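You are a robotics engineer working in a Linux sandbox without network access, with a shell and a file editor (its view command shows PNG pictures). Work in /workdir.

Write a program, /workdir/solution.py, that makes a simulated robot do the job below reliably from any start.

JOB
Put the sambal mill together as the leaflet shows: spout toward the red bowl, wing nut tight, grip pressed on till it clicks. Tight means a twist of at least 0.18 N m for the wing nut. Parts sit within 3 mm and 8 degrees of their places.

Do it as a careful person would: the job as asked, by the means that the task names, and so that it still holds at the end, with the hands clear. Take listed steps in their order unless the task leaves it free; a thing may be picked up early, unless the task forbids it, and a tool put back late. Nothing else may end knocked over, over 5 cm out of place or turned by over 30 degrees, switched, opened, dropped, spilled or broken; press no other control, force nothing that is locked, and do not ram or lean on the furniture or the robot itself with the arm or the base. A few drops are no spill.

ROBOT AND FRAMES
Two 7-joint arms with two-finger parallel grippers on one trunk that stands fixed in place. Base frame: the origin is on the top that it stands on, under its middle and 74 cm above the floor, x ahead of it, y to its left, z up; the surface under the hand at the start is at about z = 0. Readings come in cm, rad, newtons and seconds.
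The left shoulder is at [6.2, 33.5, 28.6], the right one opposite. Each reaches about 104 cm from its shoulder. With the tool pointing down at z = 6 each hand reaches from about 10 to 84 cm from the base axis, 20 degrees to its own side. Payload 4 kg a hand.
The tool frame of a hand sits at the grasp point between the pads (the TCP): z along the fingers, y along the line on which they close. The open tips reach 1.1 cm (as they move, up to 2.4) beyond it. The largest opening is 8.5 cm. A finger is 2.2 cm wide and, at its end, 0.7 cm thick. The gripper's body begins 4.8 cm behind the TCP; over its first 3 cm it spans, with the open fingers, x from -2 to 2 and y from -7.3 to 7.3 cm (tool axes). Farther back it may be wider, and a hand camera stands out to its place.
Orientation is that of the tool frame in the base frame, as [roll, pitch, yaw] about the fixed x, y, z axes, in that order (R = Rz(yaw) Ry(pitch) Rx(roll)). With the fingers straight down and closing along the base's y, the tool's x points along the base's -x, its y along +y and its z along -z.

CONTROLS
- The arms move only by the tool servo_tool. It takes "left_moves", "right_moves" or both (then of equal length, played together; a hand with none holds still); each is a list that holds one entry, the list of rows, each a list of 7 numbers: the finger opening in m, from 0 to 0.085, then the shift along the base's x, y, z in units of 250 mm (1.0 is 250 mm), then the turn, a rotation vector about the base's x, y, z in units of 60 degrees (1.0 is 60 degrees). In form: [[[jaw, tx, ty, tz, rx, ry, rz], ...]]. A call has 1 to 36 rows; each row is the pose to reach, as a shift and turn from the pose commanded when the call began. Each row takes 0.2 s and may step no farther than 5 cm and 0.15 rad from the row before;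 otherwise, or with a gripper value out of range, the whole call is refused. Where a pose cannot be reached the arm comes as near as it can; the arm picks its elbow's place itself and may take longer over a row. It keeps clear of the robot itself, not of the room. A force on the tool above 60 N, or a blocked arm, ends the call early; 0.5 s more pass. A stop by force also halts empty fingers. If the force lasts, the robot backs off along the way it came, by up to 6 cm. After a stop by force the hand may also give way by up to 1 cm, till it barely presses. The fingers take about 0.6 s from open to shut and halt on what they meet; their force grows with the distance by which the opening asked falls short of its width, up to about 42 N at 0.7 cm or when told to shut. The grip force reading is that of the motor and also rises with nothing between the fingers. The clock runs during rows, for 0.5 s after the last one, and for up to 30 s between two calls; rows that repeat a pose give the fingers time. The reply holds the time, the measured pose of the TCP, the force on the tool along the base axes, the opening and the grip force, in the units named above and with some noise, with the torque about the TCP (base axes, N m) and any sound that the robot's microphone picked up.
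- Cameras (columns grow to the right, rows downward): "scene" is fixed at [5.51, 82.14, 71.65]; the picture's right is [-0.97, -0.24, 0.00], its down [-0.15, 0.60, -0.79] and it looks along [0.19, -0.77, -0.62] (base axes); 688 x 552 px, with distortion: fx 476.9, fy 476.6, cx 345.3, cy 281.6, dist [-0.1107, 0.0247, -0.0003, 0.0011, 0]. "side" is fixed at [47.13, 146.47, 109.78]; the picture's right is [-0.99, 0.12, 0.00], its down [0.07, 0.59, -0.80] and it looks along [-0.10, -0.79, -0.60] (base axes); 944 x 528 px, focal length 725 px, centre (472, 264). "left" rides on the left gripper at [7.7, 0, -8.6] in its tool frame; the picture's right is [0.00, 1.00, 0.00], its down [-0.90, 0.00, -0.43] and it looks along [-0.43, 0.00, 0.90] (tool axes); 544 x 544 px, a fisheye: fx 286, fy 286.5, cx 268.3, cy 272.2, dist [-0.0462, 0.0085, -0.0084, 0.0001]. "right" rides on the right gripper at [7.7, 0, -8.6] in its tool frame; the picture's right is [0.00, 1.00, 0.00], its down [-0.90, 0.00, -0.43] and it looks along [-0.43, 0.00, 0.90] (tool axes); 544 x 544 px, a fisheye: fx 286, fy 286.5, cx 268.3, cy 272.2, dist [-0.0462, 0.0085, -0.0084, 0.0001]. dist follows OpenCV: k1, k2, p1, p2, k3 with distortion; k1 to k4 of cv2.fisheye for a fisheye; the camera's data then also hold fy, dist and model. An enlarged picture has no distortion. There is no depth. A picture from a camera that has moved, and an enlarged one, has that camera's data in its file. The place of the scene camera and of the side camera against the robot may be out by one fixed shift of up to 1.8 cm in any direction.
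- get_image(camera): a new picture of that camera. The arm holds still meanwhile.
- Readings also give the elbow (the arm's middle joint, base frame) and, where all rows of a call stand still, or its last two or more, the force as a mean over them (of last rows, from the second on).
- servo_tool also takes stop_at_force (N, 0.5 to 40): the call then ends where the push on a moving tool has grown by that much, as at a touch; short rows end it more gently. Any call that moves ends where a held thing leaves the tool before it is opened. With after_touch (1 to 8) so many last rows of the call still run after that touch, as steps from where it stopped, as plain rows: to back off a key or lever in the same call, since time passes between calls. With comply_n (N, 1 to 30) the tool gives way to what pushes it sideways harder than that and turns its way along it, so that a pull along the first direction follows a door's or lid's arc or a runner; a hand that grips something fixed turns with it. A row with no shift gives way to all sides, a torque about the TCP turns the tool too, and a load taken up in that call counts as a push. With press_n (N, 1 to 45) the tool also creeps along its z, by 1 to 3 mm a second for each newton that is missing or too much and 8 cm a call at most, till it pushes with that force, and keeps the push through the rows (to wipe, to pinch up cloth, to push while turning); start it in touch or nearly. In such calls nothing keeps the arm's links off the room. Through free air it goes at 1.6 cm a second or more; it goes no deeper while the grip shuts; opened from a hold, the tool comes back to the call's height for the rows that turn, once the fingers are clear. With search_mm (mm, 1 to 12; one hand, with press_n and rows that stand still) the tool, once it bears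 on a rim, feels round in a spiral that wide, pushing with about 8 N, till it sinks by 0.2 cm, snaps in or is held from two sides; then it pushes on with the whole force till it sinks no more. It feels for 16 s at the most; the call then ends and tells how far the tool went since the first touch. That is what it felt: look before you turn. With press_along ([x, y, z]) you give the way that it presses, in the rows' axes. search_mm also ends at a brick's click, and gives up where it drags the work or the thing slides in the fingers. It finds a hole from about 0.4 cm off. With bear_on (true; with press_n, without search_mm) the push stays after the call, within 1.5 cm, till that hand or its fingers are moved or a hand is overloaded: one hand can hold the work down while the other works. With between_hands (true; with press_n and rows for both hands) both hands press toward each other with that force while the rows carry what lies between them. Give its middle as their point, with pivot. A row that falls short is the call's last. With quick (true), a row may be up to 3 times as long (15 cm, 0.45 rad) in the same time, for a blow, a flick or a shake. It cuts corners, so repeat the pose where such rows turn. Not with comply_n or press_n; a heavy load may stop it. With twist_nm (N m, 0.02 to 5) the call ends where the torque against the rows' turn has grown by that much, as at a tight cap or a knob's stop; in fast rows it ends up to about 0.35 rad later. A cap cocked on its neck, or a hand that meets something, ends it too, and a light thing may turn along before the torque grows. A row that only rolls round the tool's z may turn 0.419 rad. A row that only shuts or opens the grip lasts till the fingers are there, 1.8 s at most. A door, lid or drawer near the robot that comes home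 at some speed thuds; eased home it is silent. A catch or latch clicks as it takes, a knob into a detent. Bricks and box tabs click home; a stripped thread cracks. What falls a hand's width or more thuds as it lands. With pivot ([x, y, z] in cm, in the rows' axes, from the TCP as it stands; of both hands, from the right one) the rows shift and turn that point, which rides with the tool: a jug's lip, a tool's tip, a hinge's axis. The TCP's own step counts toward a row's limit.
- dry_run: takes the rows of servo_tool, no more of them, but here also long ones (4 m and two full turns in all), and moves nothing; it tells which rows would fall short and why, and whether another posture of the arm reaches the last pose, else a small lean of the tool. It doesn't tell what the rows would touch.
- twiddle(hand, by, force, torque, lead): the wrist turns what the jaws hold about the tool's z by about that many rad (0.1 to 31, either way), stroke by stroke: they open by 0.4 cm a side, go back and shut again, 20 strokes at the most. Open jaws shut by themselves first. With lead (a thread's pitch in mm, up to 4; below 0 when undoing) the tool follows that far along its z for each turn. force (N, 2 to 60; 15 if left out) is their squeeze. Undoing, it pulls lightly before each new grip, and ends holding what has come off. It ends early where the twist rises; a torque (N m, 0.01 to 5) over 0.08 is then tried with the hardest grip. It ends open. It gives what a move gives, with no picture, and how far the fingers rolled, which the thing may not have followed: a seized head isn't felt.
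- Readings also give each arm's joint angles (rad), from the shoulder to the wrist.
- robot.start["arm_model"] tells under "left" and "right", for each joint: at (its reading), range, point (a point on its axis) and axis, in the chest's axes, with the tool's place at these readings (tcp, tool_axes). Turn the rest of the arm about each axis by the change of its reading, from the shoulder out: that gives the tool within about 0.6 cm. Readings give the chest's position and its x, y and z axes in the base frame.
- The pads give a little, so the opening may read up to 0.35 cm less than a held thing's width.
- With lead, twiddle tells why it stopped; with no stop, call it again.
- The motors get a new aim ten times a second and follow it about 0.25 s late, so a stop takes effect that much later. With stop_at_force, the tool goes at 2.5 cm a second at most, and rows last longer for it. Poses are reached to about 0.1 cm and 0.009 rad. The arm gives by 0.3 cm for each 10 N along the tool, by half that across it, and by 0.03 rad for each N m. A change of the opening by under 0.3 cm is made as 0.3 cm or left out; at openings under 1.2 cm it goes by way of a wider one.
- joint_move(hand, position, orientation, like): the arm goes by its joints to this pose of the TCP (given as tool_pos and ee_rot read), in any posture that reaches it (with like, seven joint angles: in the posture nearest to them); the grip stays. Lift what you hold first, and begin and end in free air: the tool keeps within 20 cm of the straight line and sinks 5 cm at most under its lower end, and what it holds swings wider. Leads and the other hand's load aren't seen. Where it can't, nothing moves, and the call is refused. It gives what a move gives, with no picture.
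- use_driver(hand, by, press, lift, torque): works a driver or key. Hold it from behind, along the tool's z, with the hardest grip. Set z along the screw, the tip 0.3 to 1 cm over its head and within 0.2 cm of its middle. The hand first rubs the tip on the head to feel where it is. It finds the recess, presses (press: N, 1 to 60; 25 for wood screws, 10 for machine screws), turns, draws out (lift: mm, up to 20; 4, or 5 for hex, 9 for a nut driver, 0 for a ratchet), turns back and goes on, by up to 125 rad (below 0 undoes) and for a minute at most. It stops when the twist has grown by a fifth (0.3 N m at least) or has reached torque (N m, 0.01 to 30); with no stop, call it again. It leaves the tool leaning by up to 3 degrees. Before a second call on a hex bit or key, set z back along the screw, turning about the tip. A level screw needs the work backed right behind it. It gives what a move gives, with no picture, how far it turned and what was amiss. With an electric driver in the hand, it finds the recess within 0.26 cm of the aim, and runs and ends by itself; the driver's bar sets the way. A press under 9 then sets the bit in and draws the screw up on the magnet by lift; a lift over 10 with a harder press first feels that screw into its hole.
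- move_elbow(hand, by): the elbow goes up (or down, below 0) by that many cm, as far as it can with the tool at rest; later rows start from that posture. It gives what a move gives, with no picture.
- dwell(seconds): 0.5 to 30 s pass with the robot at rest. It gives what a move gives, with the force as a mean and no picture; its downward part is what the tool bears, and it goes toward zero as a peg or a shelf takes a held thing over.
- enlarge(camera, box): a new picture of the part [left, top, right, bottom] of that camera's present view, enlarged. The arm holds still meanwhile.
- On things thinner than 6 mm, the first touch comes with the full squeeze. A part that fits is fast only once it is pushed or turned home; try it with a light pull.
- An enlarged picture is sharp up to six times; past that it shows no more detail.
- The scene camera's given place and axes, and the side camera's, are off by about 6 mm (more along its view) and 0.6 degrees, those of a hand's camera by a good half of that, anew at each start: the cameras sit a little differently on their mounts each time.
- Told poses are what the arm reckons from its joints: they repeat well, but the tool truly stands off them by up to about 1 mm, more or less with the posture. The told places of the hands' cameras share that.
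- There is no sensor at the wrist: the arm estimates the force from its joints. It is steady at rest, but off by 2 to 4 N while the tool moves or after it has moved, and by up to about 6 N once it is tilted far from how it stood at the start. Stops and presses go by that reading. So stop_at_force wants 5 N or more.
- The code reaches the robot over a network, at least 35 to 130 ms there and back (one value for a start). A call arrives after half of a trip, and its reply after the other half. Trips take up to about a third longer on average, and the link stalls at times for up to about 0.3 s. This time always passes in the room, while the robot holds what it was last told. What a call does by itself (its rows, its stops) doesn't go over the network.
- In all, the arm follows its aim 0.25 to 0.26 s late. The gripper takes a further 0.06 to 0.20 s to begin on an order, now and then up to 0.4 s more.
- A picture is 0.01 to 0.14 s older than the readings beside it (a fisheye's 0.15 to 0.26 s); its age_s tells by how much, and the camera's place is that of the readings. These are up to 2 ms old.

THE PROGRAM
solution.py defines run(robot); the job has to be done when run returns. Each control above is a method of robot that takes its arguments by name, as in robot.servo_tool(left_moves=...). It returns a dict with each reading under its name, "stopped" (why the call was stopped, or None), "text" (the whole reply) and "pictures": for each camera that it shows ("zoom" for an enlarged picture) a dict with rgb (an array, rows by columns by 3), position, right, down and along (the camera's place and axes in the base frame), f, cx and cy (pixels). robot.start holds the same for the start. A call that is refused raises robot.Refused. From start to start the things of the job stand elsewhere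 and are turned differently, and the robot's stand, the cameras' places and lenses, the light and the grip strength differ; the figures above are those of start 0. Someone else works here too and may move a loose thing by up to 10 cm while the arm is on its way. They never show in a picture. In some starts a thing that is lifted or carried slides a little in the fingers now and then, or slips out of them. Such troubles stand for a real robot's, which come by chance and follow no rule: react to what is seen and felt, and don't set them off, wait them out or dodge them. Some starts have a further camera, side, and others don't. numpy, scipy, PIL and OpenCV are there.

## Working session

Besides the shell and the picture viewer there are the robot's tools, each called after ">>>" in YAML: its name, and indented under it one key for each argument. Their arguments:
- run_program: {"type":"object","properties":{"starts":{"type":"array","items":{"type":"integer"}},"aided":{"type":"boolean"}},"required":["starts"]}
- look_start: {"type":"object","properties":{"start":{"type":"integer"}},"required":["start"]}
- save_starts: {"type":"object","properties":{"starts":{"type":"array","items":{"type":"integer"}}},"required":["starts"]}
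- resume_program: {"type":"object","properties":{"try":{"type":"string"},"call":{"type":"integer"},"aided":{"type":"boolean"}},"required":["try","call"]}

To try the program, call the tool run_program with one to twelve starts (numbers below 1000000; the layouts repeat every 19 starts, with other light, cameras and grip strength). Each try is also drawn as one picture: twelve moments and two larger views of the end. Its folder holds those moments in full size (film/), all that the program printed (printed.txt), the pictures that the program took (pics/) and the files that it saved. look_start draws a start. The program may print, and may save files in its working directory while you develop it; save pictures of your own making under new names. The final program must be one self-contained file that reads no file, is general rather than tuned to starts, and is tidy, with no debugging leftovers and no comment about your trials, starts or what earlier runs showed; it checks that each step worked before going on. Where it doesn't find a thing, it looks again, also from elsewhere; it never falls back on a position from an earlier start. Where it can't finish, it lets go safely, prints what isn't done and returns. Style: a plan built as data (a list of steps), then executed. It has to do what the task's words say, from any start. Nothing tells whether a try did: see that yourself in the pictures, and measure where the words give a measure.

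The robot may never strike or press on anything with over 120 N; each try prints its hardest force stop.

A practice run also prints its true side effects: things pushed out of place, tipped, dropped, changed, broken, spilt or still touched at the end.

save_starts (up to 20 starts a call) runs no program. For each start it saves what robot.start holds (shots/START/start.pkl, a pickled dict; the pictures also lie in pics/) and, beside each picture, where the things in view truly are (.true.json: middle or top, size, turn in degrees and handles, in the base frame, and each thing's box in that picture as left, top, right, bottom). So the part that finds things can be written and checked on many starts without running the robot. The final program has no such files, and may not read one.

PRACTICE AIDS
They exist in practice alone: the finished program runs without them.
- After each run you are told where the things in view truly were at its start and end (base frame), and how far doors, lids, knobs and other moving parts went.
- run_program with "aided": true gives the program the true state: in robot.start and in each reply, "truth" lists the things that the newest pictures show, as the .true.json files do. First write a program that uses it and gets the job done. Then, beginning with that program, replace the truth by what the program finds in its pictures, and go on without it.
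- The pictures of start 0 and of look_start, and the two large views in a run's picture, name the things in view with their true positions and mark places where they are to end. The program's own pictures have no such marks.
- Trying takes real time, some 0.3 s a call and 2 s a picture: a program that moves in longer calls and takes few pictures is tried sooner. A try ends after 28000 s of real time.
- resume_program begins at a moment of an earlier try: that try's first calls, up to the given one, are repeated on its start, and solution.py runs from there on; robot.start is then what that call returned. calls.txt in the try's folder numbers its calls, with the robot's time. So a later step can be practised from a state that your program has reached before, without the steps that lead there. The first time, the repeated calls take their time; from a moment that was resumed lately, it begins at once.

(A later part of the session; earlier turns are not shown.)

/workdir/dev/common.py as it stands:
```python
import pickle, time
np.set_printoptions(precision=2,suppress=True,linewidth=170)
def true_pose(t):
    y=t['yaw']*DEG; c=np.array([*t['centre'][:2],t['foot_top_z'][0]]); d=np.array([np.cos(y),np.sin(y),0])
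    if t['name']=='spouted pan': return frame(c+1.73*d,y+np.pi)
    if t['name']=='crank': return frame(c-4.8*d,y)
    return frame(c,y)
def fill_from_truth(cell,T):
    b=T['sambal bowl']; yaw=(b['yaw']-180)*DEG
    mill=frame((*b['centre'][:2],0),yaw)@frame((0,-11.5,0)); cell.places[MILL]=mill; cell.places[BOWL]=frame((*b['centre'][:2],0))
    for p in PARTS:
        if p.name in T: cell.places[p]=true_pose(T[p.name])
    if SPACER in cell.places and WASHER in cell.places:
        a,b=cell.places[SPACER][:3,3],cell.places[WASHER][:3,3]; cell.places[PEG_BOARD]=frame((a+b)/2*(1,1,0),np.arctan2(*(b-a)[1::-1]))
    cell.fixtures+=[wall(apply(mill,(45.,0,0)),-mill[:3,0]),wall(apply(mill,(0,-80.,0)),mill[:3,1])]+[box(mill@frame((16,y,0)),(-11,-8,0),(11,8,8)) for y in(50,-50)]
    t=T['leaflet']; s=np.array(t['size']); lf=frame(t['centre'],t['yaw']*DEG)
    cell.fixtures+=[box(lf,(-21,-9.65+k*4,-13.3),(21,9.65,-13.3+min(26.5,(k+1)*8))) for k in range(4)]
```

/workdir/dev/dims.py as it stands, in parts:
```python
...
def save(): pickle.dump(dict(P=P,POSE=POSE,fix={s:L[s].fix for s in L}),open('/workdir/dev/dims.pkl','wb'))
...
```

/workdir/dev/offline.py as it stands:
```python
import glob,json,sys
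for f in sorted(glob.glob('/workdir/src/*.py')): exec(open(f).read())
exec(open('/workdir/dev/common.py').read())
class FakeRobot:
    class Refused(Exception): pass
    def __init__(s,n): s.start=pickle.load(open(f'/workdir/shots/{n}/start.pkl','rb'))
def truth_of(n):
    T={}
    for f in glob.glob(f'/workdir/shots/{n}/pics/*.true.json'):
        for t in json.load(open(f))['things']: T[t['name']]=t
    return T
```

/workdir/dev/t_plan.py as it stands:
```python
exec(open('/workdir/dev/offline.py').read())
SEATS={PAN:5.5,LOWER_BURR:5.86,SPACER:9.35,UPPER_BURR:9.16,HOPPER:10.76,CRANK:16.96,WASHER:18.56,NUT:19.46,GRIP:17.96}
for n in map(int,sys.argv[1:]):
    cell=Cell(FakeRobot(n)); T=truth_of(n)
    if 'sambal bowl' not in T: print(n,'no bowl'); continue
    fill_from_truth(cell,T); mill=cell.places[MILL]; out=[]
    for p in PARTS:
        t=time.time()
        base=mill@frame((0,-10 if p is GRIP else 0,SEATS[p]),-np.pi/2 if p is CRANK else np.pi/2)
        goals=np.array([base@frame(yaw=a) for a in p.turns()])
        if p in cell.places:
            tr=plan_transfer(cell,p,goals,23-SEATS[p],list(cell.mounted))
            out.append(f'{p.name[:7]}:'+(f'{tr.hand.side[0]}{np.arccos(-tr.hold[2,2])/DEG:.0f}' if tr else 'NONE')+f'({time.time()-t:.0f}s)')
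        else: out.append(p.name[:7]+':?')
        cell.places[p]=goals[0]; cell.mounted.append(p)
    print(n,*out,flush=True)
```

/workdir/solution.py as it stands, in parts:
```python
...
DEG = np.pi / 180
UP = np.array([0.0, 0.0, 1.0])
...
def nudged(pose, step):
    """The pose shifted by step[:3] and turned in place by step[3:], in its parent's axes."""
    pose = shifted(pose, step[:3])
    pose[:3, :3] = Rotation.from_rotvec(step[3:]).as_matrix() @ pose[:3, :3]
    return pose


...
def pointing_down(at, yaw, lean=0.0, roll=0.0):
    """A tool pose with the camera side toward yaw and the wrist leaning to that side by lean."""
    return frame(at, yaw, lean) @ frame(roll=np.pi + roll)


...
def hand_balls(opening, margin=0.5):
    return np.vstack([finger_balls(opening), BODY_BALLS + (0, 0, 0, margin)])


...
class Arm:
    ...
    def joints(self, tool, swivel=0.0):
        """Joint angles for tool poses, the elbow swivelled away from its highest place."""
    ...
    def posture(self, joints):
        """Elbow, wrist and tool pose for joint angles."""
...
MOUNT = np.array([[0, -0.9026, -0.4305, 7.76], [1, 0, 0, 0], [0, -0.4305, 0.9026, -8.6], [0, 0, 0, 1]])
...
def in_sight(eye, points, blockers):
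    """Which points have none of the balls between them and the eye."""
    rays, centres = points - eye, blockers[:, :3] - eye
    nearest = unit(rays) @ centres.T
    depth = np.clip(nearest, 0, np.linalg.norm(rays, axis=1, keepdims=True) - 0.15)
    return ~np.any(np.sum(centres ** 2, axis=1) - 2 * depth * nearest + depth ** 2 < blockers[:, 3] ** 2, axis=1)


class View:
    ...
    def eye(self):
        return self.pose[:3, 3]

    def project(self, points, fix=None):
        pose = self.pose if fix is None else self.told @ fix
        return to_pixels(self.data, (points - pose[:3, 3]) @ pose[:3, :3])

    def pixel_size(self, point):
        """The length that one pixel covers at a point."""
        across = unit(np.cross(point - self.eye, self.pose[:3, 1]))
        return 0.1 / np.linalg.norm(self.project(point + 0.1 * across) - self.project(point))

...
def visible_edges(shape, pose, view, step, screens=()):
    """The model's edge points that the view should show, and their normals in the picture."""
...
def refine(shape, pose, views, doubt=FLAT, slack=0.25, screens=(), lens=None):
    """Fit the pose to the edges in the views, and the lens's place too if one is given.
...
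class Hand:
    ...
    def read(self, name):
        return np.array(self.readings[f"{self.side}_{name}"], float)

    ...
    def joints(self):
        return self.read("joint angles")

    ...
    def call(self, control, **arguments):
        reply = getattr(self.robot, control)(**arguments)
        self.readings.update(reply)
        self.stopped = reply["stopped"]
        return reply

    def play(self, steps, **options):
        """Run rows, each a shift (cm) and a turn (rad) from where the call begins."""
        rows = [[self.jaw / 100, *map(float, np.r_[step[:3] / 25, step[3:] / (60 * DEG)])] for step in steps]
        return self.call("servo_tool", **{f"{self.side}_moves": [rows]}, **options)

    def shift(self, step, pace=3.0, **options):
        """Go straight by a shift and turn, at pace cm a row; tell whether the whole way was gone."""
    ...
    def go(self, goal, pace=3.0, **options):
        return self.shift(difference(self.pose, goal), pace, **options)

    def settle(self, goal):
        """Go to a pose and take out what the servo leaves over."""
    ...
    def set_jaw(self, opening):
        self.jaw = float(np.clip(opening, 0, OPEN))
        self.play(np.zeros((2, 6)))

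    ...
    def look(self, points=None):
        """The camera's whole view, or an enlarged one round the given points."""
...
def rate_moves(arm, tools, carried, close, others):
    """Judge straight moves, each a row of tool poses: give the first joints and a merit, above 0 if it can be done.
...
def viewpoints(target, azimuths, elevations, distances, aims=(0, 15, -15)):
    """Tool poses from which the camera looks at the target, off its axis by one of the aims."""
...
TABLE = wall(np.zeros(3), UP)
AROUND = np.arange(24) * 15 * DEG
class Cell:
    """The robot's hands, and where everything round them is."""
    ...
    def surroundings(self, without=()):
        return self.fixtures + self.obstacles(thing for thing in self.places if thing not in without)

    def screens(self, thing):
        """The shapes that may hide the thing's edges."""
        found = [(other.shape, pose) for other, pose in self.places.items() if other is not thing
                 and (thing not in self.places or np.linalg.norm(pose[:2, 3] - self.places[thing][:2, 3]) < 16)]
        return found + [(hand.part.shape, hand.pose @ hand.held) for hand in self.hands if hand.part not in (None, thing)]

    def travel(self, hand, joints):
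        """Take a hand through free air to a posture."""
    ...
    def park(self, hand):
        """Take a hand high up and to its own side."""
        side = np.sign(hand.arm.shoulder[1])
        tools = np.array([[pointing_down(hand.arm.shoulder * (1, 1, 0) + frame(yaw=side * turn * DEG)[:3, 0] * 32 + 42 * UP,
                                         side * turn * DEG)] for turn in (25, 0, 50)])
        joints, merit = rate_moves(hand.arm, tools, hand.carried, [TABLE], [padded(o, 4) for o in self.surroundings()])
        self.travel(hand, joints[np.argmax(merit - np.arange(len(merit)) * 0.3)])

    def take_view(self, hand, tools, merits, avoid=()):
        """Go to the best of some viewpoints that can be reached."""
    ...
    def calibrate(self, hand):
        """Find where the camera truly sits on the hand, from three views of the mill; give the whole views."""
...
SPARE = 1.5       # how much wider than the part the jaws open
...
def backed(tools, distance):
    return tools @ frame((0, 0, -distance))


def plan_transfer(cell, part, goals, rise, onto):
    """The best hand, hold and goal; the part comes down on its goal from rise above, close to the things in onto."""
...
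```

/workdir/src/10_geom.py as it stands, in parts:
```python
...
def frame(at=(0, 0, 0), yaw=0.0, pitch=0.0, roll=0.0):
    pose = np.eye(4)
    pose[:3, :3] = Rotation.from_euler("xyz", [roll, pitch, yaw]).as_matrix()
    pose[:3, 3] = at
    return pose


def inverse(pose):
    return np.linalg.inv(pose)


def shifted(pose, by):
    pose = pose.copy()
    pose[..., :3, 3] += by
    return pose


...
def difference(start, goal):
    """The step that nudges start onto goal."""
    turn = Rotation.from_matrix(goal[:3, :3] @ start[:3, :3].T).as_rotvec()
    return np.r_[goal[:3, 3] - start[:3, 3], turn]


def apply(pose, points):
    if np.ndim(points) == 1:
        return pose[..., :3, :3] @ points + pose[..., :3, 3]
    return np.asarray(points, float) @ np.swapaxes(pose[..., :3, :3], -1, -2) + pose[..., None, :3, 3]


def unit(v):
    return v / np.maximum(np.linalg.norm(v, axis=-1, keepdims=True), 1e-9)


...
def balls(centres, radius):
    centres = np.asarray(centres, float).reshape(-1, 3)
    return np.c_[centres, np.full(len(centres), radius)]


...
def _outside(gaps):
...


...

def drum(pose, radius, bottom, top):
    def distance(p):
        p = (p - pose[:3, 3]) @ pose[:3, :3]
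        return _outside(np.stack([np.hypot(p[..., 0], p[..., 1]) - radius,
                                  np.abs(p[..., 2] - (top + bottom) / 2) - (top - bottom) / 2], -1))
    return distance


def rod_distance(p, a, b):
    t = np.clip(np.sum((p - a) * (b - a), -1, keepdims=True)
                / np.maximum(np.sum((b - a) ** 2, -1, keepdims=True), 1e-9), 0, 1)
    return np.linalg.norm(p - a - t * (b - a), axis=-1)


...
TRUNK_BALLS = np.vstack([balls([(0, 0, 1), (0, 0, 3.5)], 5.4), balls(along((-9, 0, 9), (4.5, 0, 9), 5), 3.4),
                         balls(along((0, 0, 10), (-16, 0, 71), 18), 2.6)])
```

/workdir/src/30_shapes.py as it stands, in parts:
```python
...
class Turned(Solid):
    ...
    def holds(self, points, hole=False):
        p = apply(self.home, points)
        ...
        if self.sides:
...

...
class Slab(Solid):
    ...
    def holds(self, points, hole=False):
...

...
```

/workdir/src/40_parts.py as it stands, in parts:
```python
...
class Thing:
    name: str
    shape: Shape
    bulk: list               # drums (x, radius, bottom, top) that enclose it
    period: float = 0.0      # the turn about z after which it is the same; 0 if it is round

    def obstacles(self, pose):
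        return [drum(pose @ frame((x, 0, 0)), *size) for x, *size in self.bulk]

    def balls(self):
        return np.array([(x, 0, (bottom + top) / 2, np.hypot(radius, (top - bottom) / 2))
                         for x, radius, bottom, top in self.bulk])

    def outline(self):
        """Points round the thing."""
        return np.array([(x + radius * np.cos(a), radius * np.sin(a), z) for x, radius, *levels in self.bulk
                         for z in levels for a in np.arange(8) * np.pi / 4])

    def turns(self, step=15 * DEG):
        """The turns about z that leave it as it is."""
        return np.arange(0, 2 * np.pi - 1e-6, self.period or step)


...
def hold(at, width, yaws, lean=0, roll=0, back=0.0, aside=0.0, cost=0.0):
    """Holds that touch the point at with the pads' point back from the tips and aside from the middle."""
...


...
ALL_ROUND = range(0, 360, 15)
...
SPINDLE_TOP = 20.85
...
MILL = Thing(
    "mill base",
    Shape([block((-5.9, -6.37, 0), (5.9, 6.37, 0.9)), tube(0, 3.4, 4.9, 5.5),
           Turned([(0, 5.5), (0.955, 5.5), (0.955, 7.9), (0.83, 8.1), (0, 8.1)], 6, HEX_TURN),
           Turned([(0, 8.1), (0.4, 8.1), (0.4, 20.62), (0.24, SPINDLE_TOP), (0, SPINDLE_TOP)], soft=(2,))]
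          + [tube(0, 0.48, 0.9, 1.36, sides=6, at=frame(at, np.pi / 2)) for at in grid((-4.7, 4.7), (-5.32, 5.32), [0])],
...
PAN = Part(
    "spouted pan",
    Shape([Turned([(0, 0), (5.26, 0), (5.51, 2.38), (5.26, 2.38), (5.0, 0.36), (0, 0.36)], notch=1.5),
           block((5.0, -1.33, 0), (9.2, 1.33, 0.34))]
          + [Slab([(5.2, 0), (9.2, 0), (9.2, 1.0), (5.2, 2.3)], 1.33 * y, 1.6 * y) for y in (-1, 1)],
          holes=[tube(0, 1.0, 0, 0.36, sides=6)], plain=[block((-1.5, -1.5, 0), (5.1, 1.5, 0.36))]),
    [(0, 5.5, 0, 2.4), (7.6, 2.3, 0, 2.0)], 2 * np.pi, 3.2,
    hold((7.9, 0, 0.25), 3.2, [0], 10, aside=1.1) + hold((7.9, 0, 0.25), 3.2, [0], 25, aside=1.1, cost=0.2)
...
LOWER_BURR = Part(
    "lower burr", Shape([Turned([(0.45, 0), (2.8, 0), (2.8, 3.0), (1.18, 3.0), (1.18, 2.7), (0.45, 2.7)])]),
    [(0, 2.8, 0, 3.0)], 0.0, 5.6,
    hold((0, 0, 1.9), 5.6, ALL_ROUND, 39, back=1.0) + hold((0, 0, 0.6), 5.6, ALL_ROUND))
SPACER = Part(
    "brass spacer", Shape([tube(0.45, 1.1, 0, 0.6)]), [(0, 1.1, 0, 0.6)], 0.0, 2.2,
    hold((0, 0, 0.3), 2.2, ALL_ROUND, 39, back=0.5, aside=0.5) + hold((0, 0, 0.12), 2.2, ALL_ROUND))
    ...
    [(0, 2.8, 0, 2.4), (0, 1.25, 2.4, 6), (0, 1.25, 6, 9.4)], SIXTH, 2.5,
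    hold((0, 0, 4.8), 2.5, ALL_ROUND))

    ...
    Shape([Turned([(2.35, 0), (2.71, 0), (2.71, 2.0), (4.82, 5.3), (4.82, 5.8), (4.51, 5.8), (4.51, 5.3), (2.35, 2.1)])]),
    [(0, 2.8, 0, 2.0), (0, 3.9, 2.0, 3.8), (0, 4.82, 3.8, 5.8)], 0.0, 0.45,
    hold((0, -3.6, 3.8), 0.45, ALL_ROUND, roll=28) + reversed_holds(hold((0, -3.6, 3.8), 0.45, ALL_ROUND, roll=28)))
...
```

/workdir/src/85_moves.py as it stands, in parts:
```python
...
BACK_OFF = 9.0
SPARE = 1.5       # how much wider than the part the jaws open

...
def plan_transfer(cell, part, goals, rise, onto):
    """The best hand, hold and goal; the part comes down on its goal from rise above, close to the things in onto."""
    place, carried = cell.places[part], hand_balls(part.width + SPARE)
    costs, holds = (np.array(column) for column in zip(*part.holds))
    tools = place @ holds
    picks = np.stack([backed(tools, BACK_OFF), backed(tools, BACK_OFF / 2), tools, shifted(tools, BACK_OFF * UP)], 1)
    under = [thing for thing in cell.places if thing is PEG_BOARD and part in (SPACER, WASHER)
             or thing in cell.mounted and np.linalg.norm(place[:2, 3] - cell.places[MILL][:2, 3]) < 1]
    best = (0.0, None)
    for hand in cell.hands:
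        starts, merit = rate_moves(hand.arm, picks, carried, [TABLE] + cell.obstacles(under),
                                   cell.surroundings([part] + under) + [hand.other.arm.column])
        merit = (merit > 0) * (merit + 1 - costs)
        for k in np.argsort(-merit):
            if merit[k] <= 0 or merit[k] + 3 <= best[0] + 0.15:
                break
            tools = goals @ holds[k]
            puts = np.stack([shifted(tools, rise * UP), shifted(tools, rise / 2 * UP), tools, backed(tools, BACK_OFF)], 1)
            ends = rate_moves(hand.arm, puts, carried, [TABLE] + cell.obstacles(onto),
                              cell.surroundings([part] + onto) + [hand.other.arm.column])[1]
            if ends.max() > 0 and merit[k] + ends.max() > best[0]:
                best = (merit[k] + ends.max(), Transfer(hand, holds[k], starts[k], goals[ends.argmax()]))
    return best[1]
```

```bash
cd /workdir; python - <<'E'
s=open('/workdir/src/40_parts.py').read()
s=s.replace("hold((0, 0, 4.8), 2.5, ALL_ROUND))","hold((0, 0, 5.6), 2.5, ALL_ROUND))")
s=s.replace('''    [(0, 5.5, 0, 2.4), (7.6, 2.3, 0, 2.0)], 2 * np.pi, 3.2,''','''    [(0, 5.5, 0, 2.4, 4.9), (0, 5.3, 0, 0.4), (7.6, 2.3, 0, 2.0)], 2 * np.pi, 3.2,''')
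s=s.replace('''    [(0, 2.8, 0, 2.0), (0, 3.9, 2.0, 3.8), (0, 4.82, 3.8, 5.8)], 0.0, 0.45,''','''    [(0, 2.8, 0, 2.0), (0, 3.9, 2.0, 3.8), (0, 4.82, 3.8, 5.8)], 0.0, 0.45,''')
s=s.replace("# drums (x, radius, bottom, top) that enclose it","# drums (x, radius, bottom, top, perhaps a bore) that enclose it")
s=s.replace("for x, radius, bottom, top in self.bulk])","for x, radius, bottom, top, *_ in self.bulk])")
s=s.replace('''for x, radius, *levels in self.bulk
                         for z in levels for''','''for x, radius, bottom, top, *_ in self.bulk
                         for z in (bottom, top) for''')
open('/workdir/src/40_parts.py','w').write(s)
s=open('/workdir/src/10_geom.py').read()
old=s[s.index("def drum("):s.index("def rod_distance")]
s=s.replace(old,'''def drum(pose, radius, bottom, top, bore=-np.inf):
    def distance(p):
        p = (p - pose[:3, 3]) @ pose[:3, :3]
        out = np.hypot(p[..., 0], p[..., 1])
        return _outside(np.stack([np.maximum(out - radius, bore - out),
                                  np.abs(p[..., 2] - (top + bottom) / 2) - (top - bottom) / 2], -1))
    return distance


''')
open('/workdir/src/10_geom.py','w').write(s)
E
cat > dev/r_exp.py <<'E'
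class Spy:
    def __init__(s,r): s._r=r; s.T={t['name']:t for t in r.start.get('truth',[])}; s.start=r.start; s.Refused=r.Refused; s.n=0
    def __getattr__(s,n):
        f=getattr(s._r,n)
        def g(**k):
            x=f(**k); s.n+=1
            for t in x.get('truth') or []: s.T[t['name']]=t
            return x
        return g
LOG=open('log.txt','w')
def log(*a): print(*a,file=LOG,flush=True)
def state(h,tag):
    r=h.readings; snd=[l for l in r['text'].split('\n') if 'ound' in l or 'lick' in l or 'thud' in l or 'heard' in l]
    log(f'[{h.robot.n} {r["clock"]:.0f}s] {tag}',h.pose[:3,3],'F',h.read('wrist_force').round(1),'M',h.read('moment'),'w',h.width,h.stopped or '',*snd)
NP=[0]
def dump(tag,views,items):
    ims=[]
    for v in views:
        im=np.clip((v.rgb/255.)**.7*255,0,255).astype(np.uint8).copy()
        for k,(th,pose) in enumerate(items):
            pts,_=visible_edges(th.shape,pose,v,max(0.05,9*v.pixel_size(pose[:3,3])),[(t.shape,p) for t,p in items if t is not th])
            if len(pts):
                for u in v.project(apply(pose,pts)): cv2.circle(im,(int(u[0]*16),int(u[1]*16)),18,((255,255,0),(0,255,255),(255,0,255))[k%3],-1,cv2.LINE_AA,4)
        ims.append(cv2.resize(im,(600,600),interpolation=cv2.INTER_AREA))
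    NP[0]+=1; cv2.imwrite(f'ov{NP[0]:02d}_{tag}.jpg',np.hstack(ims)[...,::-1])
def fmt(d): return f'{d[:3]} {d[3:]/DEG}'
def fetch(c,part,tr):
    h=tr.hand; c.park(h.other); h.set_jaw(part.width+SPARE); c.travel(h,tr.start); h.call('dwell',seconds=.5)
    old=c.places[part]; v=h.look(apply(old,part.outline()*1.15))
    yd=.1 if part.period else 0
    f=refine(part.shape,old,[v],(1,1,0,0,0,yd),0.5,c.screens(part)); log(part.name,h.side,'pre',fmt(difference(old,f.pose)),round(f.support,2)); dump('pre',[v],[(part,f.pose)])
    tool=f.pose@tr.hold
    h.settle(backed(tool,2.5)); h.go(tool,0.4,stop_at_force=8); state(h,'down'); log('  err',fmt(difference(h.pose,tool)))
    h.set_jaw(part.width-0.8); state(h,'closed')
    h.part,h.held=part,inverse(h.pose)@f.pose; del c.places[part]
    h.shift([0,0,1.5],0.5); state(h,'lifting'); h.shift([0,0,7.5],2); state(h,'lifted')
def vantage(c,h,focus,postures):
    w=h.other; own=unit((h.pose@MOUNT)[:3,3]-focus.mean(0))
    tools=viewpoints(focus.mean(0),AROUND,(25,40),(28,38,50)); eyes=(tools@MOUNT)[:,:3,3]; rays=eyes-focus.mean(0)
    bl=np.vstack([h.arm.balls(h.joints,h.width),TRUNK_BALLS])
    seen=np.array([in_sight(e,focus,bl).mean() for e in eyes])
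    m=5*seen*np.linalg.norm(np.cross(unit(rays*(1,1,0)),unit(own*(1,1,0))),axis=1)-np.linalg.norm(rays,axis=1)/25
    c.take_view(w,tools,m,[o for q in postures for o in h.arm.obstacles(q)])
    log('  watcher at',(w.pose@MOUNT)[:3,3]-focus.mean(0))
def watch(c,h,base,point,tag):
    part=h.part; guess=h.pose@h.held
    focus=np.vstack([apply(guess,part.outline()),point+1.5*np.r_[np.eye(3),-np.eye(3)]])
    views=[k.look(focus) for k in (h,h.other)]
    for v in views:
        f=refine(base.shape,c.places[base],[v],(.12,.12,.12,0,0,0),0.3,c.screens(base)); s=c.places[base][:3,3]-f.pose[:3,3]; v.told=shifted(v.told,s); log('  view shift',s,round(f.support,2),f.spread[:3])
    scr=[(t.shape,c.places[t]) for t in c.mounted]
    f=refine(part.shape,guess,views,(.3,.3,.3,.04,.04,.04 if part.period else 0),0.4,scr)
    log('  held',fmt(difference(guess,f.pose)),round(f.support,2),'sd',fmt(f.spread))
    dump(tag,views,[(part,f.pose),(base,c.places[base])]+[(t,c.places[t]) for t in c.mounted if t is not base and t is not MILL][-2:])
    h.held=inverse(h.pose)@f.pose
def bring(c,part,goals,base,top):
    rise=top+1.5-goals[0][2,3]
    tr=plan_transfer(c,part,goals,rise,list(c.mounted)); h=tr.hand
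    fetch(c,part,tr); return h,tr.goal,present(c,h,tr.goal,base,top)
def present(c,h,goal,base,top):
    rise=top+1.5-goal[2,3]; part=h.part
    tool=goal@inverse(h.held); path=np.array([shifted(tool,rise*k*UP) for k in(1,.5,0)])
    q,m=rate_moves(h.arm,path[None],hand_balls(part.width),[TABLE],c.surroundings(c.mounted))
    c.travel(h,q[0]); state(h,'hover')
    point=np.r_[goal[:2,3],top]
    vantage(c,h,np.vstack([apply(h.pose@h.held,part.outline()),point+np.c_[np.zeros((16,2)),np.linspace(-2,0.2,16)]]),h.arm.joints(path))
    watch(c,h,base,point,'hover')
    h.settle(at(h,goal,top+0.5)); watch(c,h,base,point,'near'); h.settle(at(h,goal,top+0.3)); state(h,'aligned')
def at(h,goal,z): return shifted(goal,(z-goal[2,3])*UP)@inverse(h.held)
def height(h): return round((h.pose@h.held)[2,3],2)
def down(h,z,pace,f=7):
    ok=h.shift([0,0,z-height(h)],pace,stop_at_force=f); state(h,f'down to {z}: {height(h)}'); return ok
def release(c,h,pose):
    part=h.part; h.set_jaw(part.width+SPARE); state(h,'opened'); h.part=None; c.places[part]=pose; c.mounted.append(part)
    h.go(backed(h.pose,9),2); 
    views=[k.look(apply(pose,part.outline()*1.2)) for k in(h,h.other)]
    f=refine(part.shape,pose,views,(.3,.3,.5,.03,.03,.1 if part.period else 0),.6,c.screens(part)); c.places[part]=f.pose
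    log('  seated',fmt(difference(pose,f.pose)),round(f.support,2),'TRUTH',h.robot.T[part.name]); dump('seated',views,[(part,f.pose)])
    pickle.dump(dict(n=h.robot.n,places={t.name:p for t,p in c.places.items()},mounted=[t.name for t in c.mounted]),open(f'state_{part.name[:5]}.pkl','wb'))
def setup(robot):
    robot=Spy(robot); c=Cell(robot); fill_from_truth(c,robot.T)
    for h in c.hands: c.park(h.other); c.calibrate(h); log(h.side,fmt(difference(np.eye(4),h.lens.fix)))
    return c
def goals_of(c,part,z,yaw=0,xy=(0,0)): return np.array([c.places[MILL]@frame((*xy,z),yaw+a) for a in part.turns()])
E
cat > dev/e1.py <<'E'
def run(robot):
    c=setup(robot)
    h,g,_=bring(c,PAN,goals_of(c,PAN,5.5,np.pi/2),MILL,SPINDLE_TOP)
    down(h,19,.2); down(h,8.8,.5); watch(c,h,MILL,np.r_[g[:2,3],8],'boss'); h.settle(at(h,g,8.5)); down(h,7.2,.1); down(h,5.55,.15)
    release(c,h,g)
    h,g,_=bring(c,LOWER_BURR,goals_of(c,LOWER_BURR,5.86),MILL,SPINDLE_TOP)
    down(h,19,.1); down(h,17,.2); down(h,8.6,.5); down(h,5.9,.1,6)
    watch(c,h,MILL,np.r_[g[:2,3],8],'boss')
    if height(h)>6.5:
        pv=[float(v) for v in (h.pose@h.held)[:3,3]-h.pose[:3,3]]
        for k,a in enumerate((10,10,10,-30,-10,-10,-10)):
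            n=abs(a)//2
            h.play([np.r_[0,0,0,0,0,a*DEG*(i+1)/n] for i in range(n)],pivot=pv,press_n=4,press_along=[0,0,-1]); state(h,f'turn {a}: {height(h)}')
            if k==0: log(h.readings['text'])
            if height(h)<7.5: break
        down(h,5.9,.1,6)
    release(c,h,g)
    h,g,_=bring(c,SPACER,goals_of(c,SPACER,9.35),MILL,SPINDLE_TOP)
    down(h,19.5,.1); down(h,9.35,.5)
    release(c,h,shifted(g,(0,0,8.56-9.35)))
E
cat src/*.py dev/common.py dev/r_exp.py dev/e1.py > solution.py; python dev/t_plan.py 0
```

```text
0 spouted:r5(0s) lower b:NONE(12s) brass s:l39(1s) upper b:l0(0s) hopper:l28(0s) crank:l0(0s) nylon w:l0(0s) wing nu:NONE(0s) crank g:r0(0s)
```

```bash
cd /workdir; cat > /tmp/t.py <<'E'
exec(open('/workdir/dev/offline.py').read())
obs=PAN.obstacles(frame((0,0,5.5)))+MILL.obstacles(frame())
for sp in (0,.6,.8,1.0,1.5):
    B=hand_balls(5.6+sp); t=frame((0,0,5.86),2.0)@LOWER_BURR.holds[0][1]
    for tt in (t,backed(t,2),shifted(t,5*UP)):
        g=np.array([o(apply(tt,B[:,:3]))-B[:,3] for o in obs]); k=np.unravel_index(g.argmin(),g.shape); print(sp,round(g.min(),2),k[0],B[k[1]],end=' | ')
    print()
E
python /tmp/t.py
```

```text
0 0.51 1 [0.75 3.15 1.65 0.37] | 0 1.01 0 [ 0.3  -3.65  1.1   0.5 ] | 0 1.66 6 [-4.85  0.   -8.4   1.2 ] | 
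0.6 0.44 0 [ 0.3  -3.95  0.96  0.5 ] | 0.6 0.88 0 [ 0.75 -3.45  1.51  0.37] | 0.6 1.66 6 [-4.85  0.   -8.4   1.2 ] | 
0.8 0.34 0 [0.3  4.05 0.91 0.5 ] | 0.8 0.81 0 [0.75 3.55 1.46 0.37] | 0.8 1.66 6 [-4.85  0.   -8.4   1.2 ] | 
1.0 0.24 0 [ 0.3  -4.15  0.86  0.5 ] | 1.0 0.74 0 [ 0.75 -3.65  1.41  0.37] | 1.0 1.66 6 [-4.85  0.   -8.4   1.2 ] | 
1.5 -0.02 0 [0.3  4.4  0.72 0.5 ] | 1.5 0.61 0 [0.75 3.9  1.27 0.37] | 1.5 1.66 6 [-4.85  0.   -8.4   1.2 ] | 
```

```bash
cd /workdir; python - <<'E'
s=open('/workdir/src/85_moves.py').read()
s=s.replace("SPARE = 1.5       # how much wider than the part the jaws open","SPARE, LOOSE = 1.5, 0.8       # how much wider than the part the jaws open, to take it and to leave it")
s=s.replace("ends = rate_moves(hand.arm, puts, carried,","ends = rate_moves(hand.arm, puts, hand_balls(part.width + LOOSE),")
open('/workdir/src/85_moves.py','w').write(s)
E
sed -i 's/part=h.part; h.set_jaw(part.width+SPARE)/part=h.part; h.set_jaw(part.width+LOOSE)/' dev/r_exp.py
cat src/*.py dev/common.py dev/r_exp.py dev/e1.py > solution.py; python dev/t_plan.py 0
```

```text
0 spouted:r5(0s) lower b:l39(1s) brass s:l39(1s) upper b:l0(0s) hopper:l28(0s) crank:l0(0s) nylon w:l0(1s) wing nu:NONE(0s) crank g:r0(0s)
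```

>>> run_program:
  starts: [0]
  aided: true

```text
start 0: the program ran to its end; ended at 242 s after 152 calls; force stops 0; side effects: none; picture: runs/010_start0/film.png
truly, at the start (base frame, cm): spouted pan middle [28.0, 28.4, 1.2], turned -167.0 degrees; lower burr middle [42.3, 17.4, 1.5], turned 106.0 degrees; brass spacer middle [18.4, -2.9, 1.9], turned -57.0 degrees; upper burr middle [34.2, -18.8, 4.7], turned 162.0 degrees; hopper middle [21.0, -29.3, 2.9], turned -156.0 degrees; crank middle [41.8, -24.9, 1.5], turned 89.0 degrees; nylon washer middle [21.5, -7.6, 2.1], turned -57.0 degrees; wing nut middle [17.8, 45.2, 1.0], turned -128.0 degrees; crank grip middle [16.9, 13.8, 2.9], turned 19.0 degrees; sambal bowl middle [29.0, 14.5, 2.1], turned 180.0 degrees; leaflet middle [59.7, 3.7, 13.3], turned -97.0 degrees
truly, at the end (base frame, cm): spouted pan middle [31.8, 34.5, 1.2], turned -167.0 degrees; lower burr middle [29.0, 3.0, 7.3], turned 30.0 degrees; brass spacer middle [29.0, 3.0, 8.8], turned 15.0 degrees; upper burr middle [34.2, -18.8, 4.7], turned 162.0 degrees; hopper middle [21.0, -29.3, 2.9], turned -156.0 degrees; crank middle [41.8, -24.9, 1.5], turned 89.0 degrees; nylon washer middle [21.4, -7.6, 2.1], turned -57.0 degrees; wing nut middle [17.8, 45.2, 1.0], turned -128.0 degrees; crank grip middle [16.9, 13.8, 2.9], turned 19.0 degrees; sambal bowl middle [29.0, 14.5, 2.1], turned 180.0 degrees; leaflet middle [59.7, 3.7, 13.3], turned -97.0 degrees; peg board middle [19.9, -5.2, 1.0], turned -57.0 degrees
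```

```bash
cd /workdir; cat runs/010_start0/log.txt | cut -c1-260; ls runs/010_start0
```

```text
left [-0.41  0.15  0.17] [0.25 0.3  0.03]
right [-0.08 -0.04 -0.52] [ 0.02 -0.09  0.31]
spouted pan left pre [-0.29 -0.16  0.  ] [0.   0.   0.45] 0.74
[36 66s] down [33.02 29.55  2.72] F [ 0.2 -0.6  0.7] M [ 0.05 -0.03  0.1 ] w 4.72 
  err [ 0.03 -0.02  0.04] [-0.14 -0.3  -0.04]
[37 67s] closed [33.06 29.53  2.89] F [-0.5 -1.1  5.2] M [ 0.09 -0.16  0.06] w 2.44 
[38 68s] lifting [33.03 29.59  4.23] F [-0.2 -0.3 -0.4] M [ 0.05 -0.14 -0.08] w 2.44 
[39 69s] lifted [33.03 29.53 11.71] F [1.2 1.1 1. ] M [-0.19  0.06  0.08] w 2.44 
[41 77s] hover [28.93 10.21 25.25] F [0.6 0.2 0. ] M [0.   0.1  0.13] w 2.44 
  watcher at [-25.4    0.03  11.86]
  view shift [-0.1   0.1   0.06] 0.75 [0.01 0.03 0.05]
  view shift [-0.    0.02  0.  ] 0.87 [0.12 0.01 0.12]
  held [ 0.02 -0.08 -0.07] [1.67 0.44 0.23] 0.14 sd [0.01 0.01 0.01] [0.04 0.06 0.08]
  view shift [-0.05  0.07  0.07] 0.76 [0.01 0.03 0.04]
  view shift [-0.02  0.02 -0.  ] 0.88 [0.11 0.01 0.12]
  held [ 0.   -0.09  0.21] [-1.95  0.61 -0.01] 0.18 sd [0.01 0.01 0.  ] [0.04 0.05 0.07]
[56 94s] aligned [28.85 10.33 23.91] F [-0.6  0.4  1. ] M [-0.12 -0.01  0.01] w 2.44 
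[57 97s] down to 19: 18.99 [28.89 10.33 21.76] F [-0.7  0.3  1.2] M [-0.05 -0.14  0.18] w 2.44 
[58 101s] down to 8.8: 8.84 [28.92 10.35 11.61] F [0.3 0.4 0.7] M [-0.1  -0.04  0.18] w 2.44 
  view shift [-0.02  0.16 -0.02] 0.91 [0.   0.01 0.01]
  view shift [ 0.16  0.01 -0.18] 0.9 [0.01 0.   0.02]
  held [-0.01  0.07  0.24] [-1.69 -3.07 -0.05] 0.09 sd [0.01 0.01 0.01] [0.07 0.11 0.09]
[65 109s] down to 7.2: 7.16 [28.93 10.27  9.92] F [-1.6 -0.3  0.9] M [ 0.08 -0.33  0.08] w 2.44 
[66 112s] down to 5.55: 5.57 [28.93 10.26  8.33] F [-0.6  0.9  3.1] M [-0.01 -0.17  0.16] w 2.44 
[67 113s] opened [28.94 10.26  8.32] F [-0.6  1.   3. ] M [-0.04 -0.18  0.16] w 4.05 
  seated [ 0.05 -0.3  -0.17] [ 0.99 -0.71  1.2 ] 0.1 TRUTH {'name': 'spouted pan', 'centre': [31.8, 34.5, 1.2], 'size': [14.5, 10.6, 2.4], 'yaw': -167.0, 'tilt': 0, 'foot_top_z': [0.0, 2.4]}
lower burr left pre [-0.11 -0.06  0.  ] [0. 0. 0.] 0.82
[81 136s] down [42.14 17.94  2.66] F [-0.5  1.1  3.7] M [ 0.1  -0.06  0.2 ] w 7.13 
  err [0.04 0.03 0.02] [ 0.37 -0.24 -0.3 ]
[82 138s] closed [42.17 17.94  2.67] F [0.4 1.  3.7] M [ 0.06 -0.13  0.21] w 5.47 
[83 139s] lifting [42.1  17.94  4.19] F [-0.4  1.2 -1.2] M [ 0.1  -0.09 -0.07] w 5.47 
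[84 140s] lifted [42.14 17.97 11.66] F [ 0.9  0.9 -2.1] M [ 0.11  0.03 -0.18] w 5.47 
[86 144s] hover [29.31  3.37 25.02] F [ 1.   1.3 -2.8] M [-0.08 -0.03  0.13] w 5.47 
  watcher at [ 12.66 -22.    11.81]
  view shift [-0.01  0.01 -0.02] 0.73 [0.04 0.05 0.03]
  view shift [ 0.03 -0.02 -0.03] 0.76 [0.05 0.08 0.05]
  held [-0.09 -0.02  0.04] [ 0.36  0.01 -0.  ] 0.71 sd [0. 0. 0.] [0.02 0.02 0.  ]
  view shift [ 0.03  0.04 -0.  ] 0.86 [0.05 0.05 0.12]
  view shift [-0.    0.02 -0.  ] 0.97 [0.05 0.09 0.12]
  held [0.02 0.01 0.01] [-0.07  0.05  0.  ] 0.86 sd [0. 0. 0.] [0.02 0.02 0.  ]
[100 156s] aligned [29.44  3.47 23.75] F [ 0.2 -1.  -3.5] M [ 0.03 -0.18  0.03] w 5.47 
[101 161s] down to 19: 18.98 [29.42  3.44 21.59] F [ 0.7  0.7 -2. ] M [ 0.03 -0.15  0.19] w 5.47 
[102 164s] down to 17: 17.0 [29.41  3.46 19.61] F [-0.7 -1.8 -1.7] M [ 0.27 -0.36  0.18] w 5.47 
[103 168s] down to 8.6: 8.62 [29.41  3.44 11.23] F [ 0.1  0.6 -0.1] M [ 0.17 -0.23  0.19] w 5.47 
[104 170s] down to 5.9: 8.06 [29.46  3.4  10.67] F [1.2 0.5 0.9] M [ 0.06 -0.23  0.14] w 5.47 stopped in row 10 (left hand): the force on the tool changed by as much as was asked; the commanded pose now lies on the row's line, as far along as the tool got
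  view shift [ 0.03  0.01 -0.02] 0.77 [0.02 0.02 0.04]
  view shift [ 0.   -0.01  0.02] 0.73 [0.01 0.02 0.02]
  held [-0.03  0.04 -0.03] [-0.02  0.2   0.  ] 0.88 sd [0. 0. 0.] [0.02 0.02 0.  ]
[107 174s] turn 10: 8.07 [29.38  3.5  10.71] F [-0.7  0.2 -1.4] M [-0.07 -0.32  0.22] w 5.47 
clock: 173.5
left_tool_pos: [29.38, 3.5, 10.71]
left_ee_rot: [-3.14, 0.696, 0.968]
left_wrist_force: [-0.7, 0.2, -1.4]
left_moment: [-0.07, -0.32, 0.22]
left_width: 5.47
left_finger_force: 37.7
left_joint angles: [0.311, 0.613, -0.066, 2.105, -0.908, 0.853, -0.576]
left_elbow: [29.1, 26.09, 62.99]
right_tool_pos: [35.87, -9.1, 32.04]
right_ee_rot: [3.138, 0.693, -1.053]
right_wrist_force: [0.0, 1.2, 2.3]
right_moment: [-0.28, -0.32, 0.19]
right_width: 8.53
right_finger_force: 0.0
right_joint angles: [0.166, 0.283, 0.0, 1.719, -0.646, 1.452, -1.033]
right_elbow: [17.7, -31.59, 69.0]
left joints allow a turn about the tool's z of: [5.76, -2.618]
chest position: [-0.01, 0.0, 28.57]
chest axes: [[1.0, 0.0, 0.0], [0.0, 1.0, 0.0], [0.0, 0.0, 1.0]]
[108 175s] turn 10: 8.01 [29.26  3.59 10.65] F [ 0.7 -4.8 -1.9] M [ 0.39 -0.07 -0.04] w 5.47 
[109 177s] turn 10: 7.93 [29.13  3.62 10.57] F [-0.2 -3.4 -1.4] M [ 0.13  0.03 -0.08] w 5.47 
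[110 180s] turn -30: 8.06 [29.43  3.43 10.7 ] F [3.6 1.1 0.2] M [-0.12 -0.15  0.  ] w 5.47 
[111 182s] turn -10: 8.03 [29.53  3.31 10.67] F [ 3.5  2.  -0.2] M [-0.11 -0.15  0.06] w 5.47 
[112 183s] turn -10: 8.02 [29.49  3.22 10.66] F [ 3.2  1.  -0.6] M [-0.02 -0.26  0.01] w 5.47 
[113 185s] turn -10: 7.85 [29.53  3.12 10.49] F [ 1.3  1.1 -2.8] M [-0.17 -0.21  0.05] w 5.47 
[114 189s] down to 5.9: 5.92 [29.52  3.13  8.56] F [ 1.8  1.7 -1.1] M [-0.14 -0.42  0.31] w 5.47 
[115 190s] opened [29.52  3.13  8.56] F [0.8 1.1 1.5] M [-0.12 -0.21  0.12] w 6.44 
  seated [-0.01 -0.02 -0.04] [ 0.15 -0.26 -0.  ] 0.93 TRUTH {'name': 'lower burr', 'centre': [29.0, 3.0, 7.3], 'size': [5.7, 5.7, 3.0], 'yaw': 30.0, 'tilt': 0, 'foot_top_z': [5.8, 8.8]}
brass spacer left pre [-0.03 -0.08  0.  ] [0. 0. 0.] 0.96
[127 209s] down [18.38 -3.82  3.61] F [ 0.1 -1.5  0.4] M [ 0.22 -0.19  0.16] w 3.72 
  err [0.04 0.01 0.1 ] [-0.02  0.07 -0.02]
[128 211s] closed [18.37 -3.83  3.6 ] F [-0.6 -1.  -0.2] M [ 0.22 -0.22  0.06] w 2.11 
[129 212s] lifting [18.38 -3.81  5.15] F [-0.1 -0.8 -2. ] M [ 0.39 -0.11 -0.05] w 2.11 
[130 213s] lifted [18.39 -3.79 12.65] F [ 0.2 -1.4 -1. ] M [ 0.41 -0.11 -0.22] w 2.11 
[132 218s] hover [29.74  2.93 24.34] F [1.6 0.3 1.1] M [-0.21 -0.11  0.12] w 2.11 
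  watcher at [-10.68 -18.53  18.04]
  view shift [0.05 0.03 0.02] 0.64 [0.04 0.   0.02]
  view shift [0.02 0.01 0.14] 0.69 [0.04 0.06 0.06]
  held [-0.24 -0.01  0.05] [2.94 1.09 0.  ] 0.66 sd [0. 0. 0.] [0.09 0.06 0.  ]
  view shift [-0.04  0.03  0.02] 0.7 [0.04 0.   0.01]
  view shift [ 0.01 -0.01  0.  ] 0.9 [0.04 0.08 0.12]
  held [-0.05 -0.01  0.04] [-0.41 -0.07  0.  ] 0.66 sd [0. 0. 0.] [0.09 0.06 0.  ]
[146 235s] aligned [30.03  3.14 23.08] F [-0.2  0.7  2.1] M [-0.07 -0.23  0.2 ] w 2.11 
[147 238s] down to 19.5: 19.48 [30.08  3.08 21.4 ] F [0.7 1.6 3. ] M [-0.2  -0.24  0.35] w 2.11 
[148 240s] down to 9.35: 19.47 [30.08  3.06 21.39] F [-0.3  1.2  1.4] M [-0.14 -0.15  0.06] w 2.11 stopped in row 2 (left hand): the force on the tool changed by as much as was asked; the commanded pose now lies on the row's line, as far along as the tool got
[149 241s] opened [30.08  3.06 21.38] F [0.1 1.1 1.2] M [-0.14 -0.17  0.05] w 3.0  heard: thud
  seated [-0.04  0.06 -0.16] [ 0.42  0.13 -0.  ] 0.95 TRUTH {'name': 'brass spacer', 'centre': [29.0, 3.0, 8.8], 'size': [2.3, 2.3, 0.6], 'yaw': 15.0, 'tilt': 0, 'foot_top_z': [8.5, 9.1]}
calls.txt
film
film.png
log.txt
ov01_pre.jpg
ov02_hover.jpg
ov03_near.jpg
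ov04_boss.jpg
ov05_seated.jpg
ov06_pre.jpg
ov07_hover.jpg
ov08_near.jpg
ov09_boss.jpg
ov10_seated.jpg
ov11_pre.jpg
ov12_hover.jpg
ov13_near.jpg
ov14_seated.jpg
pics
printed.txt
solution.py
state_brass.pkl
state_lower.pkl
state_spout.pkl
```

```bash
cd /workdir; cd runs/010_start0; python - <<'E'
from PIL import Image
W=Image.new('RGB',(1600,800))
for k,f in enumerate(['ov07_hover','ov09_boss','ov12_hover','ov13_near']): W.paste(Image.open(f+'.jpg').resize((800,400),Image.LANCZOS),((k%2)*800,(k//2)*400))
W.save('/workdir/pics/s.png')
E
sed -n 28,40p calls.txt | cut -c1-170
```

```text
28 55.2 s servo_tool
29 58.5 s joint_move
30 59.5 s dwell
31 59.6 s enlarge
32 61.2 s servo_tool
33 61.9 s servo_tool
34 62.6 s servo_tool
35 63.5 s servo_tool
36 65.5 s servo_tool
37 66.8 s servo_tool
38 68.0 s servo_tool
39 69.3 s servo_tool
40 72.0 s joint_move
```

View /workdir/pics/s.png

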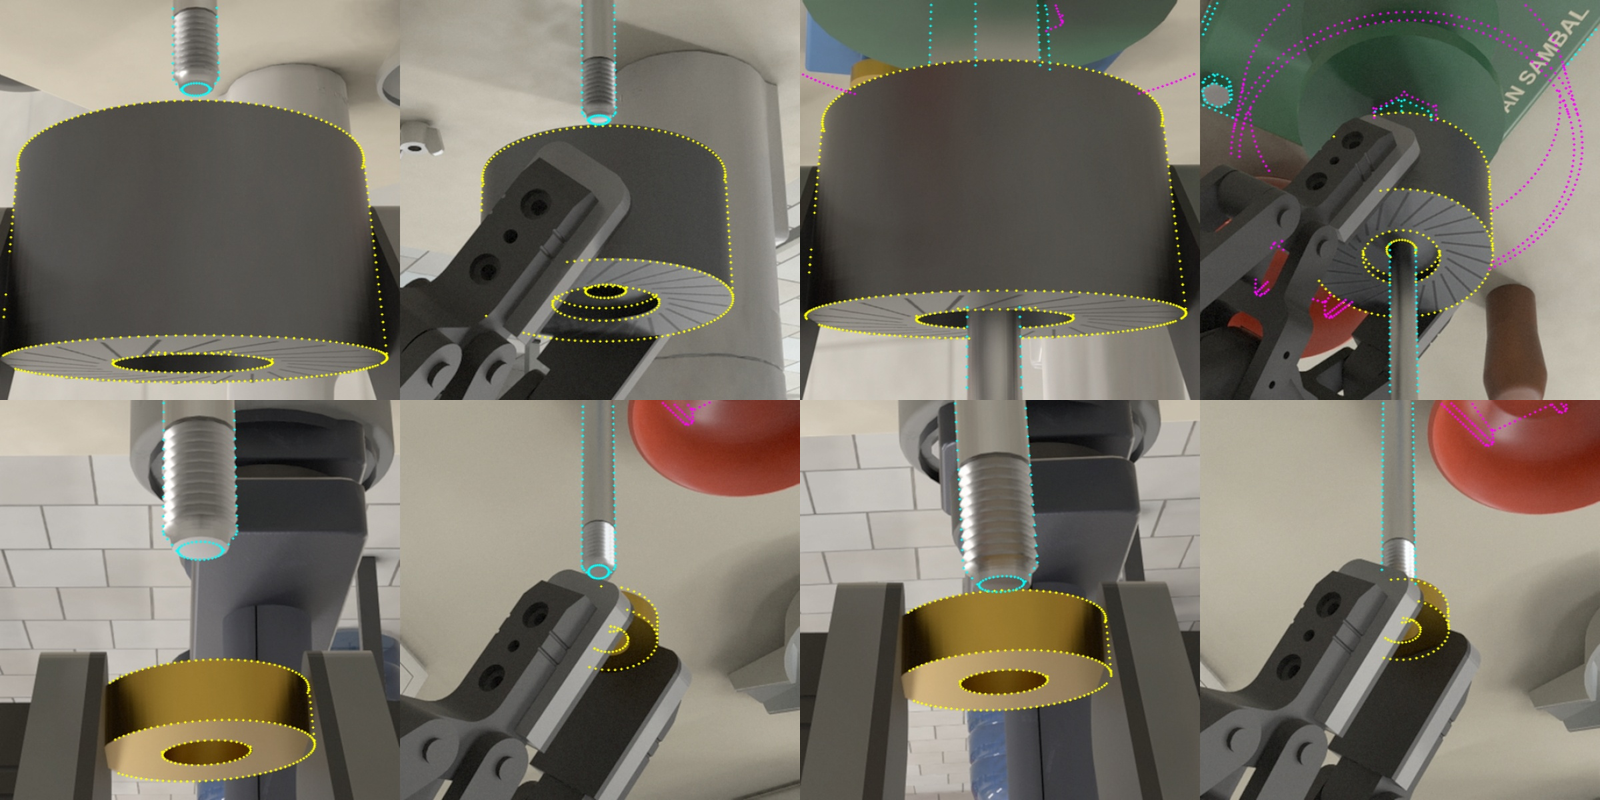

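```bash
cd /workdir; cat > dev/e2.py <<'E'
def run(robot):
    robot=Spy(robot); c=Cell(robot); fill_from_truth(c,robot.T); h=c.hands[0]; c.park(h.other)
    np.set_printoptions(precision=3)
    for yaw,lean in ((0.3,39),(1.57,0)):
        c.travel(h,h.arm.joints(pointing_down((30,14,27),yaw,lean*DEG))); cmd=h.arm.posture(h.arm.joints(pointing_down((30,14,27),yaw,lean*DEG)))[2]
        def mv(d,pace=3,**k):
            nonlocal cmd
            d=np.r_[d,np.zeros(6-len(d))]; h.shift(d,pace,**k); cmd=nudged(cmd,d); e=difference(cmd,h.pose); log(np.round(d[:3],2),pace,'err',np.round(e[:3]*100).astype(int),np.round(e[3:]*1000).astype(int),h.read('wrist_force'))
        mv([0,0,0]); mv([0,0,0]); mv([0,0,-1],.5); mv([0,0,-.5],.1); mv([0,0,-.5],.1,stop_at_force=7)
        for k in range(3): mv([.05,0,0])
        for k in range(3): mv([-.05,0,0])
        for k in range(2): mv([.05,0,-.3],.1)
        for k in range(2): mv([-.05,0,-.3],.1)
        for k in range(2): mv([0,.05,-.3],.1)
        mv([0,0,-4],.5); mv([0,0,-4],.5); mv([0,0,-1],.1); mv([0,0,1],.5); mv([0,0,-.3],.1)
E
cat src/*.py dev/common.py dev/r_exp.py dev/e2.py > solution.py
```

```text
(no output)
```

>>> run_program:
  starts: [0]
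  aided: true

```text
start 0: the program ran to its end; ended at 78 s after 47 calls; force stops 0; side effects: none; picture: runs/011_start0/film.png
truly, at the start (base frame, cm): spouted pan middle [28.0, 28.4, 1.2], turned -167.0 degrees; lower burr middle [42.3, 17.4, 1.5], turned 106.0 degrees; brass spacer middle [18.4, -2.9, 1.9], turned -57.0 degrees; upper burr middle [34.2, -18.8, 4.7], turned 162.0 degrees; hopper middle [21.0, -29.3, 2.9], turned -156.0 degrees; crank middle [41.8, -24.9, 1.5], turned 89.0 degrees; nylon washer middle [21.5, -7.6, 2.1], turned -57.0 degrees; wing nut middle [17.8, 45.2, 1.0], turned -128.0 degrees; crank grip middle [16.9, 13.8, 2.9], turned 19.0 degrees; sambal bowl middle [29.0, 14.5, 2.1], turned 180.0 degrees; leaflet middle [59.7, 3.7, 13.3], turned -97.0 degrees
truly, at the end (base frame, cm): spouted pan middle [28.0, 28.4, 1.2], turned -167.0 degrees; lower burr middle [42.3, 17.4, 1.5], turned 106.0 degrees; brass spacer middle [18.4, -2.9, 1.9], turned -57.0 degrees; upper burr middle [34.2, -18.8, 4.7], turned 162.0 degrees; hopper middle [21.0, -29.3, 2.9], turned -156.0 degrees; crank middle [41.8, -24.9, 1.5], turned 89.0 degrees; nylon washer middle [21.5, -7.6, 2.1], turned -57.0 degrees; wing nut middle [17.8, 45.2, 1.0], turned -128.0 degrees; crank grip middle [16.9, 13.8, 2.9], turned 19.0 degrees; sambal bowl middle [29.0, 14.5, 2.1], turned 180.0 degrees; peg board middle [19.9, -5.2, 1.0], turned -57.0 degrees; leaflet middle [59.7, 3.7, 13.3], turned -97.0 degrees; sealed chilli tub middle [45.0, -47.0, 4.0], turned -90.0 degrees; sealed shallot tub middle [45.0, 53.0, 4.0], turned -90.0 degrees
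```

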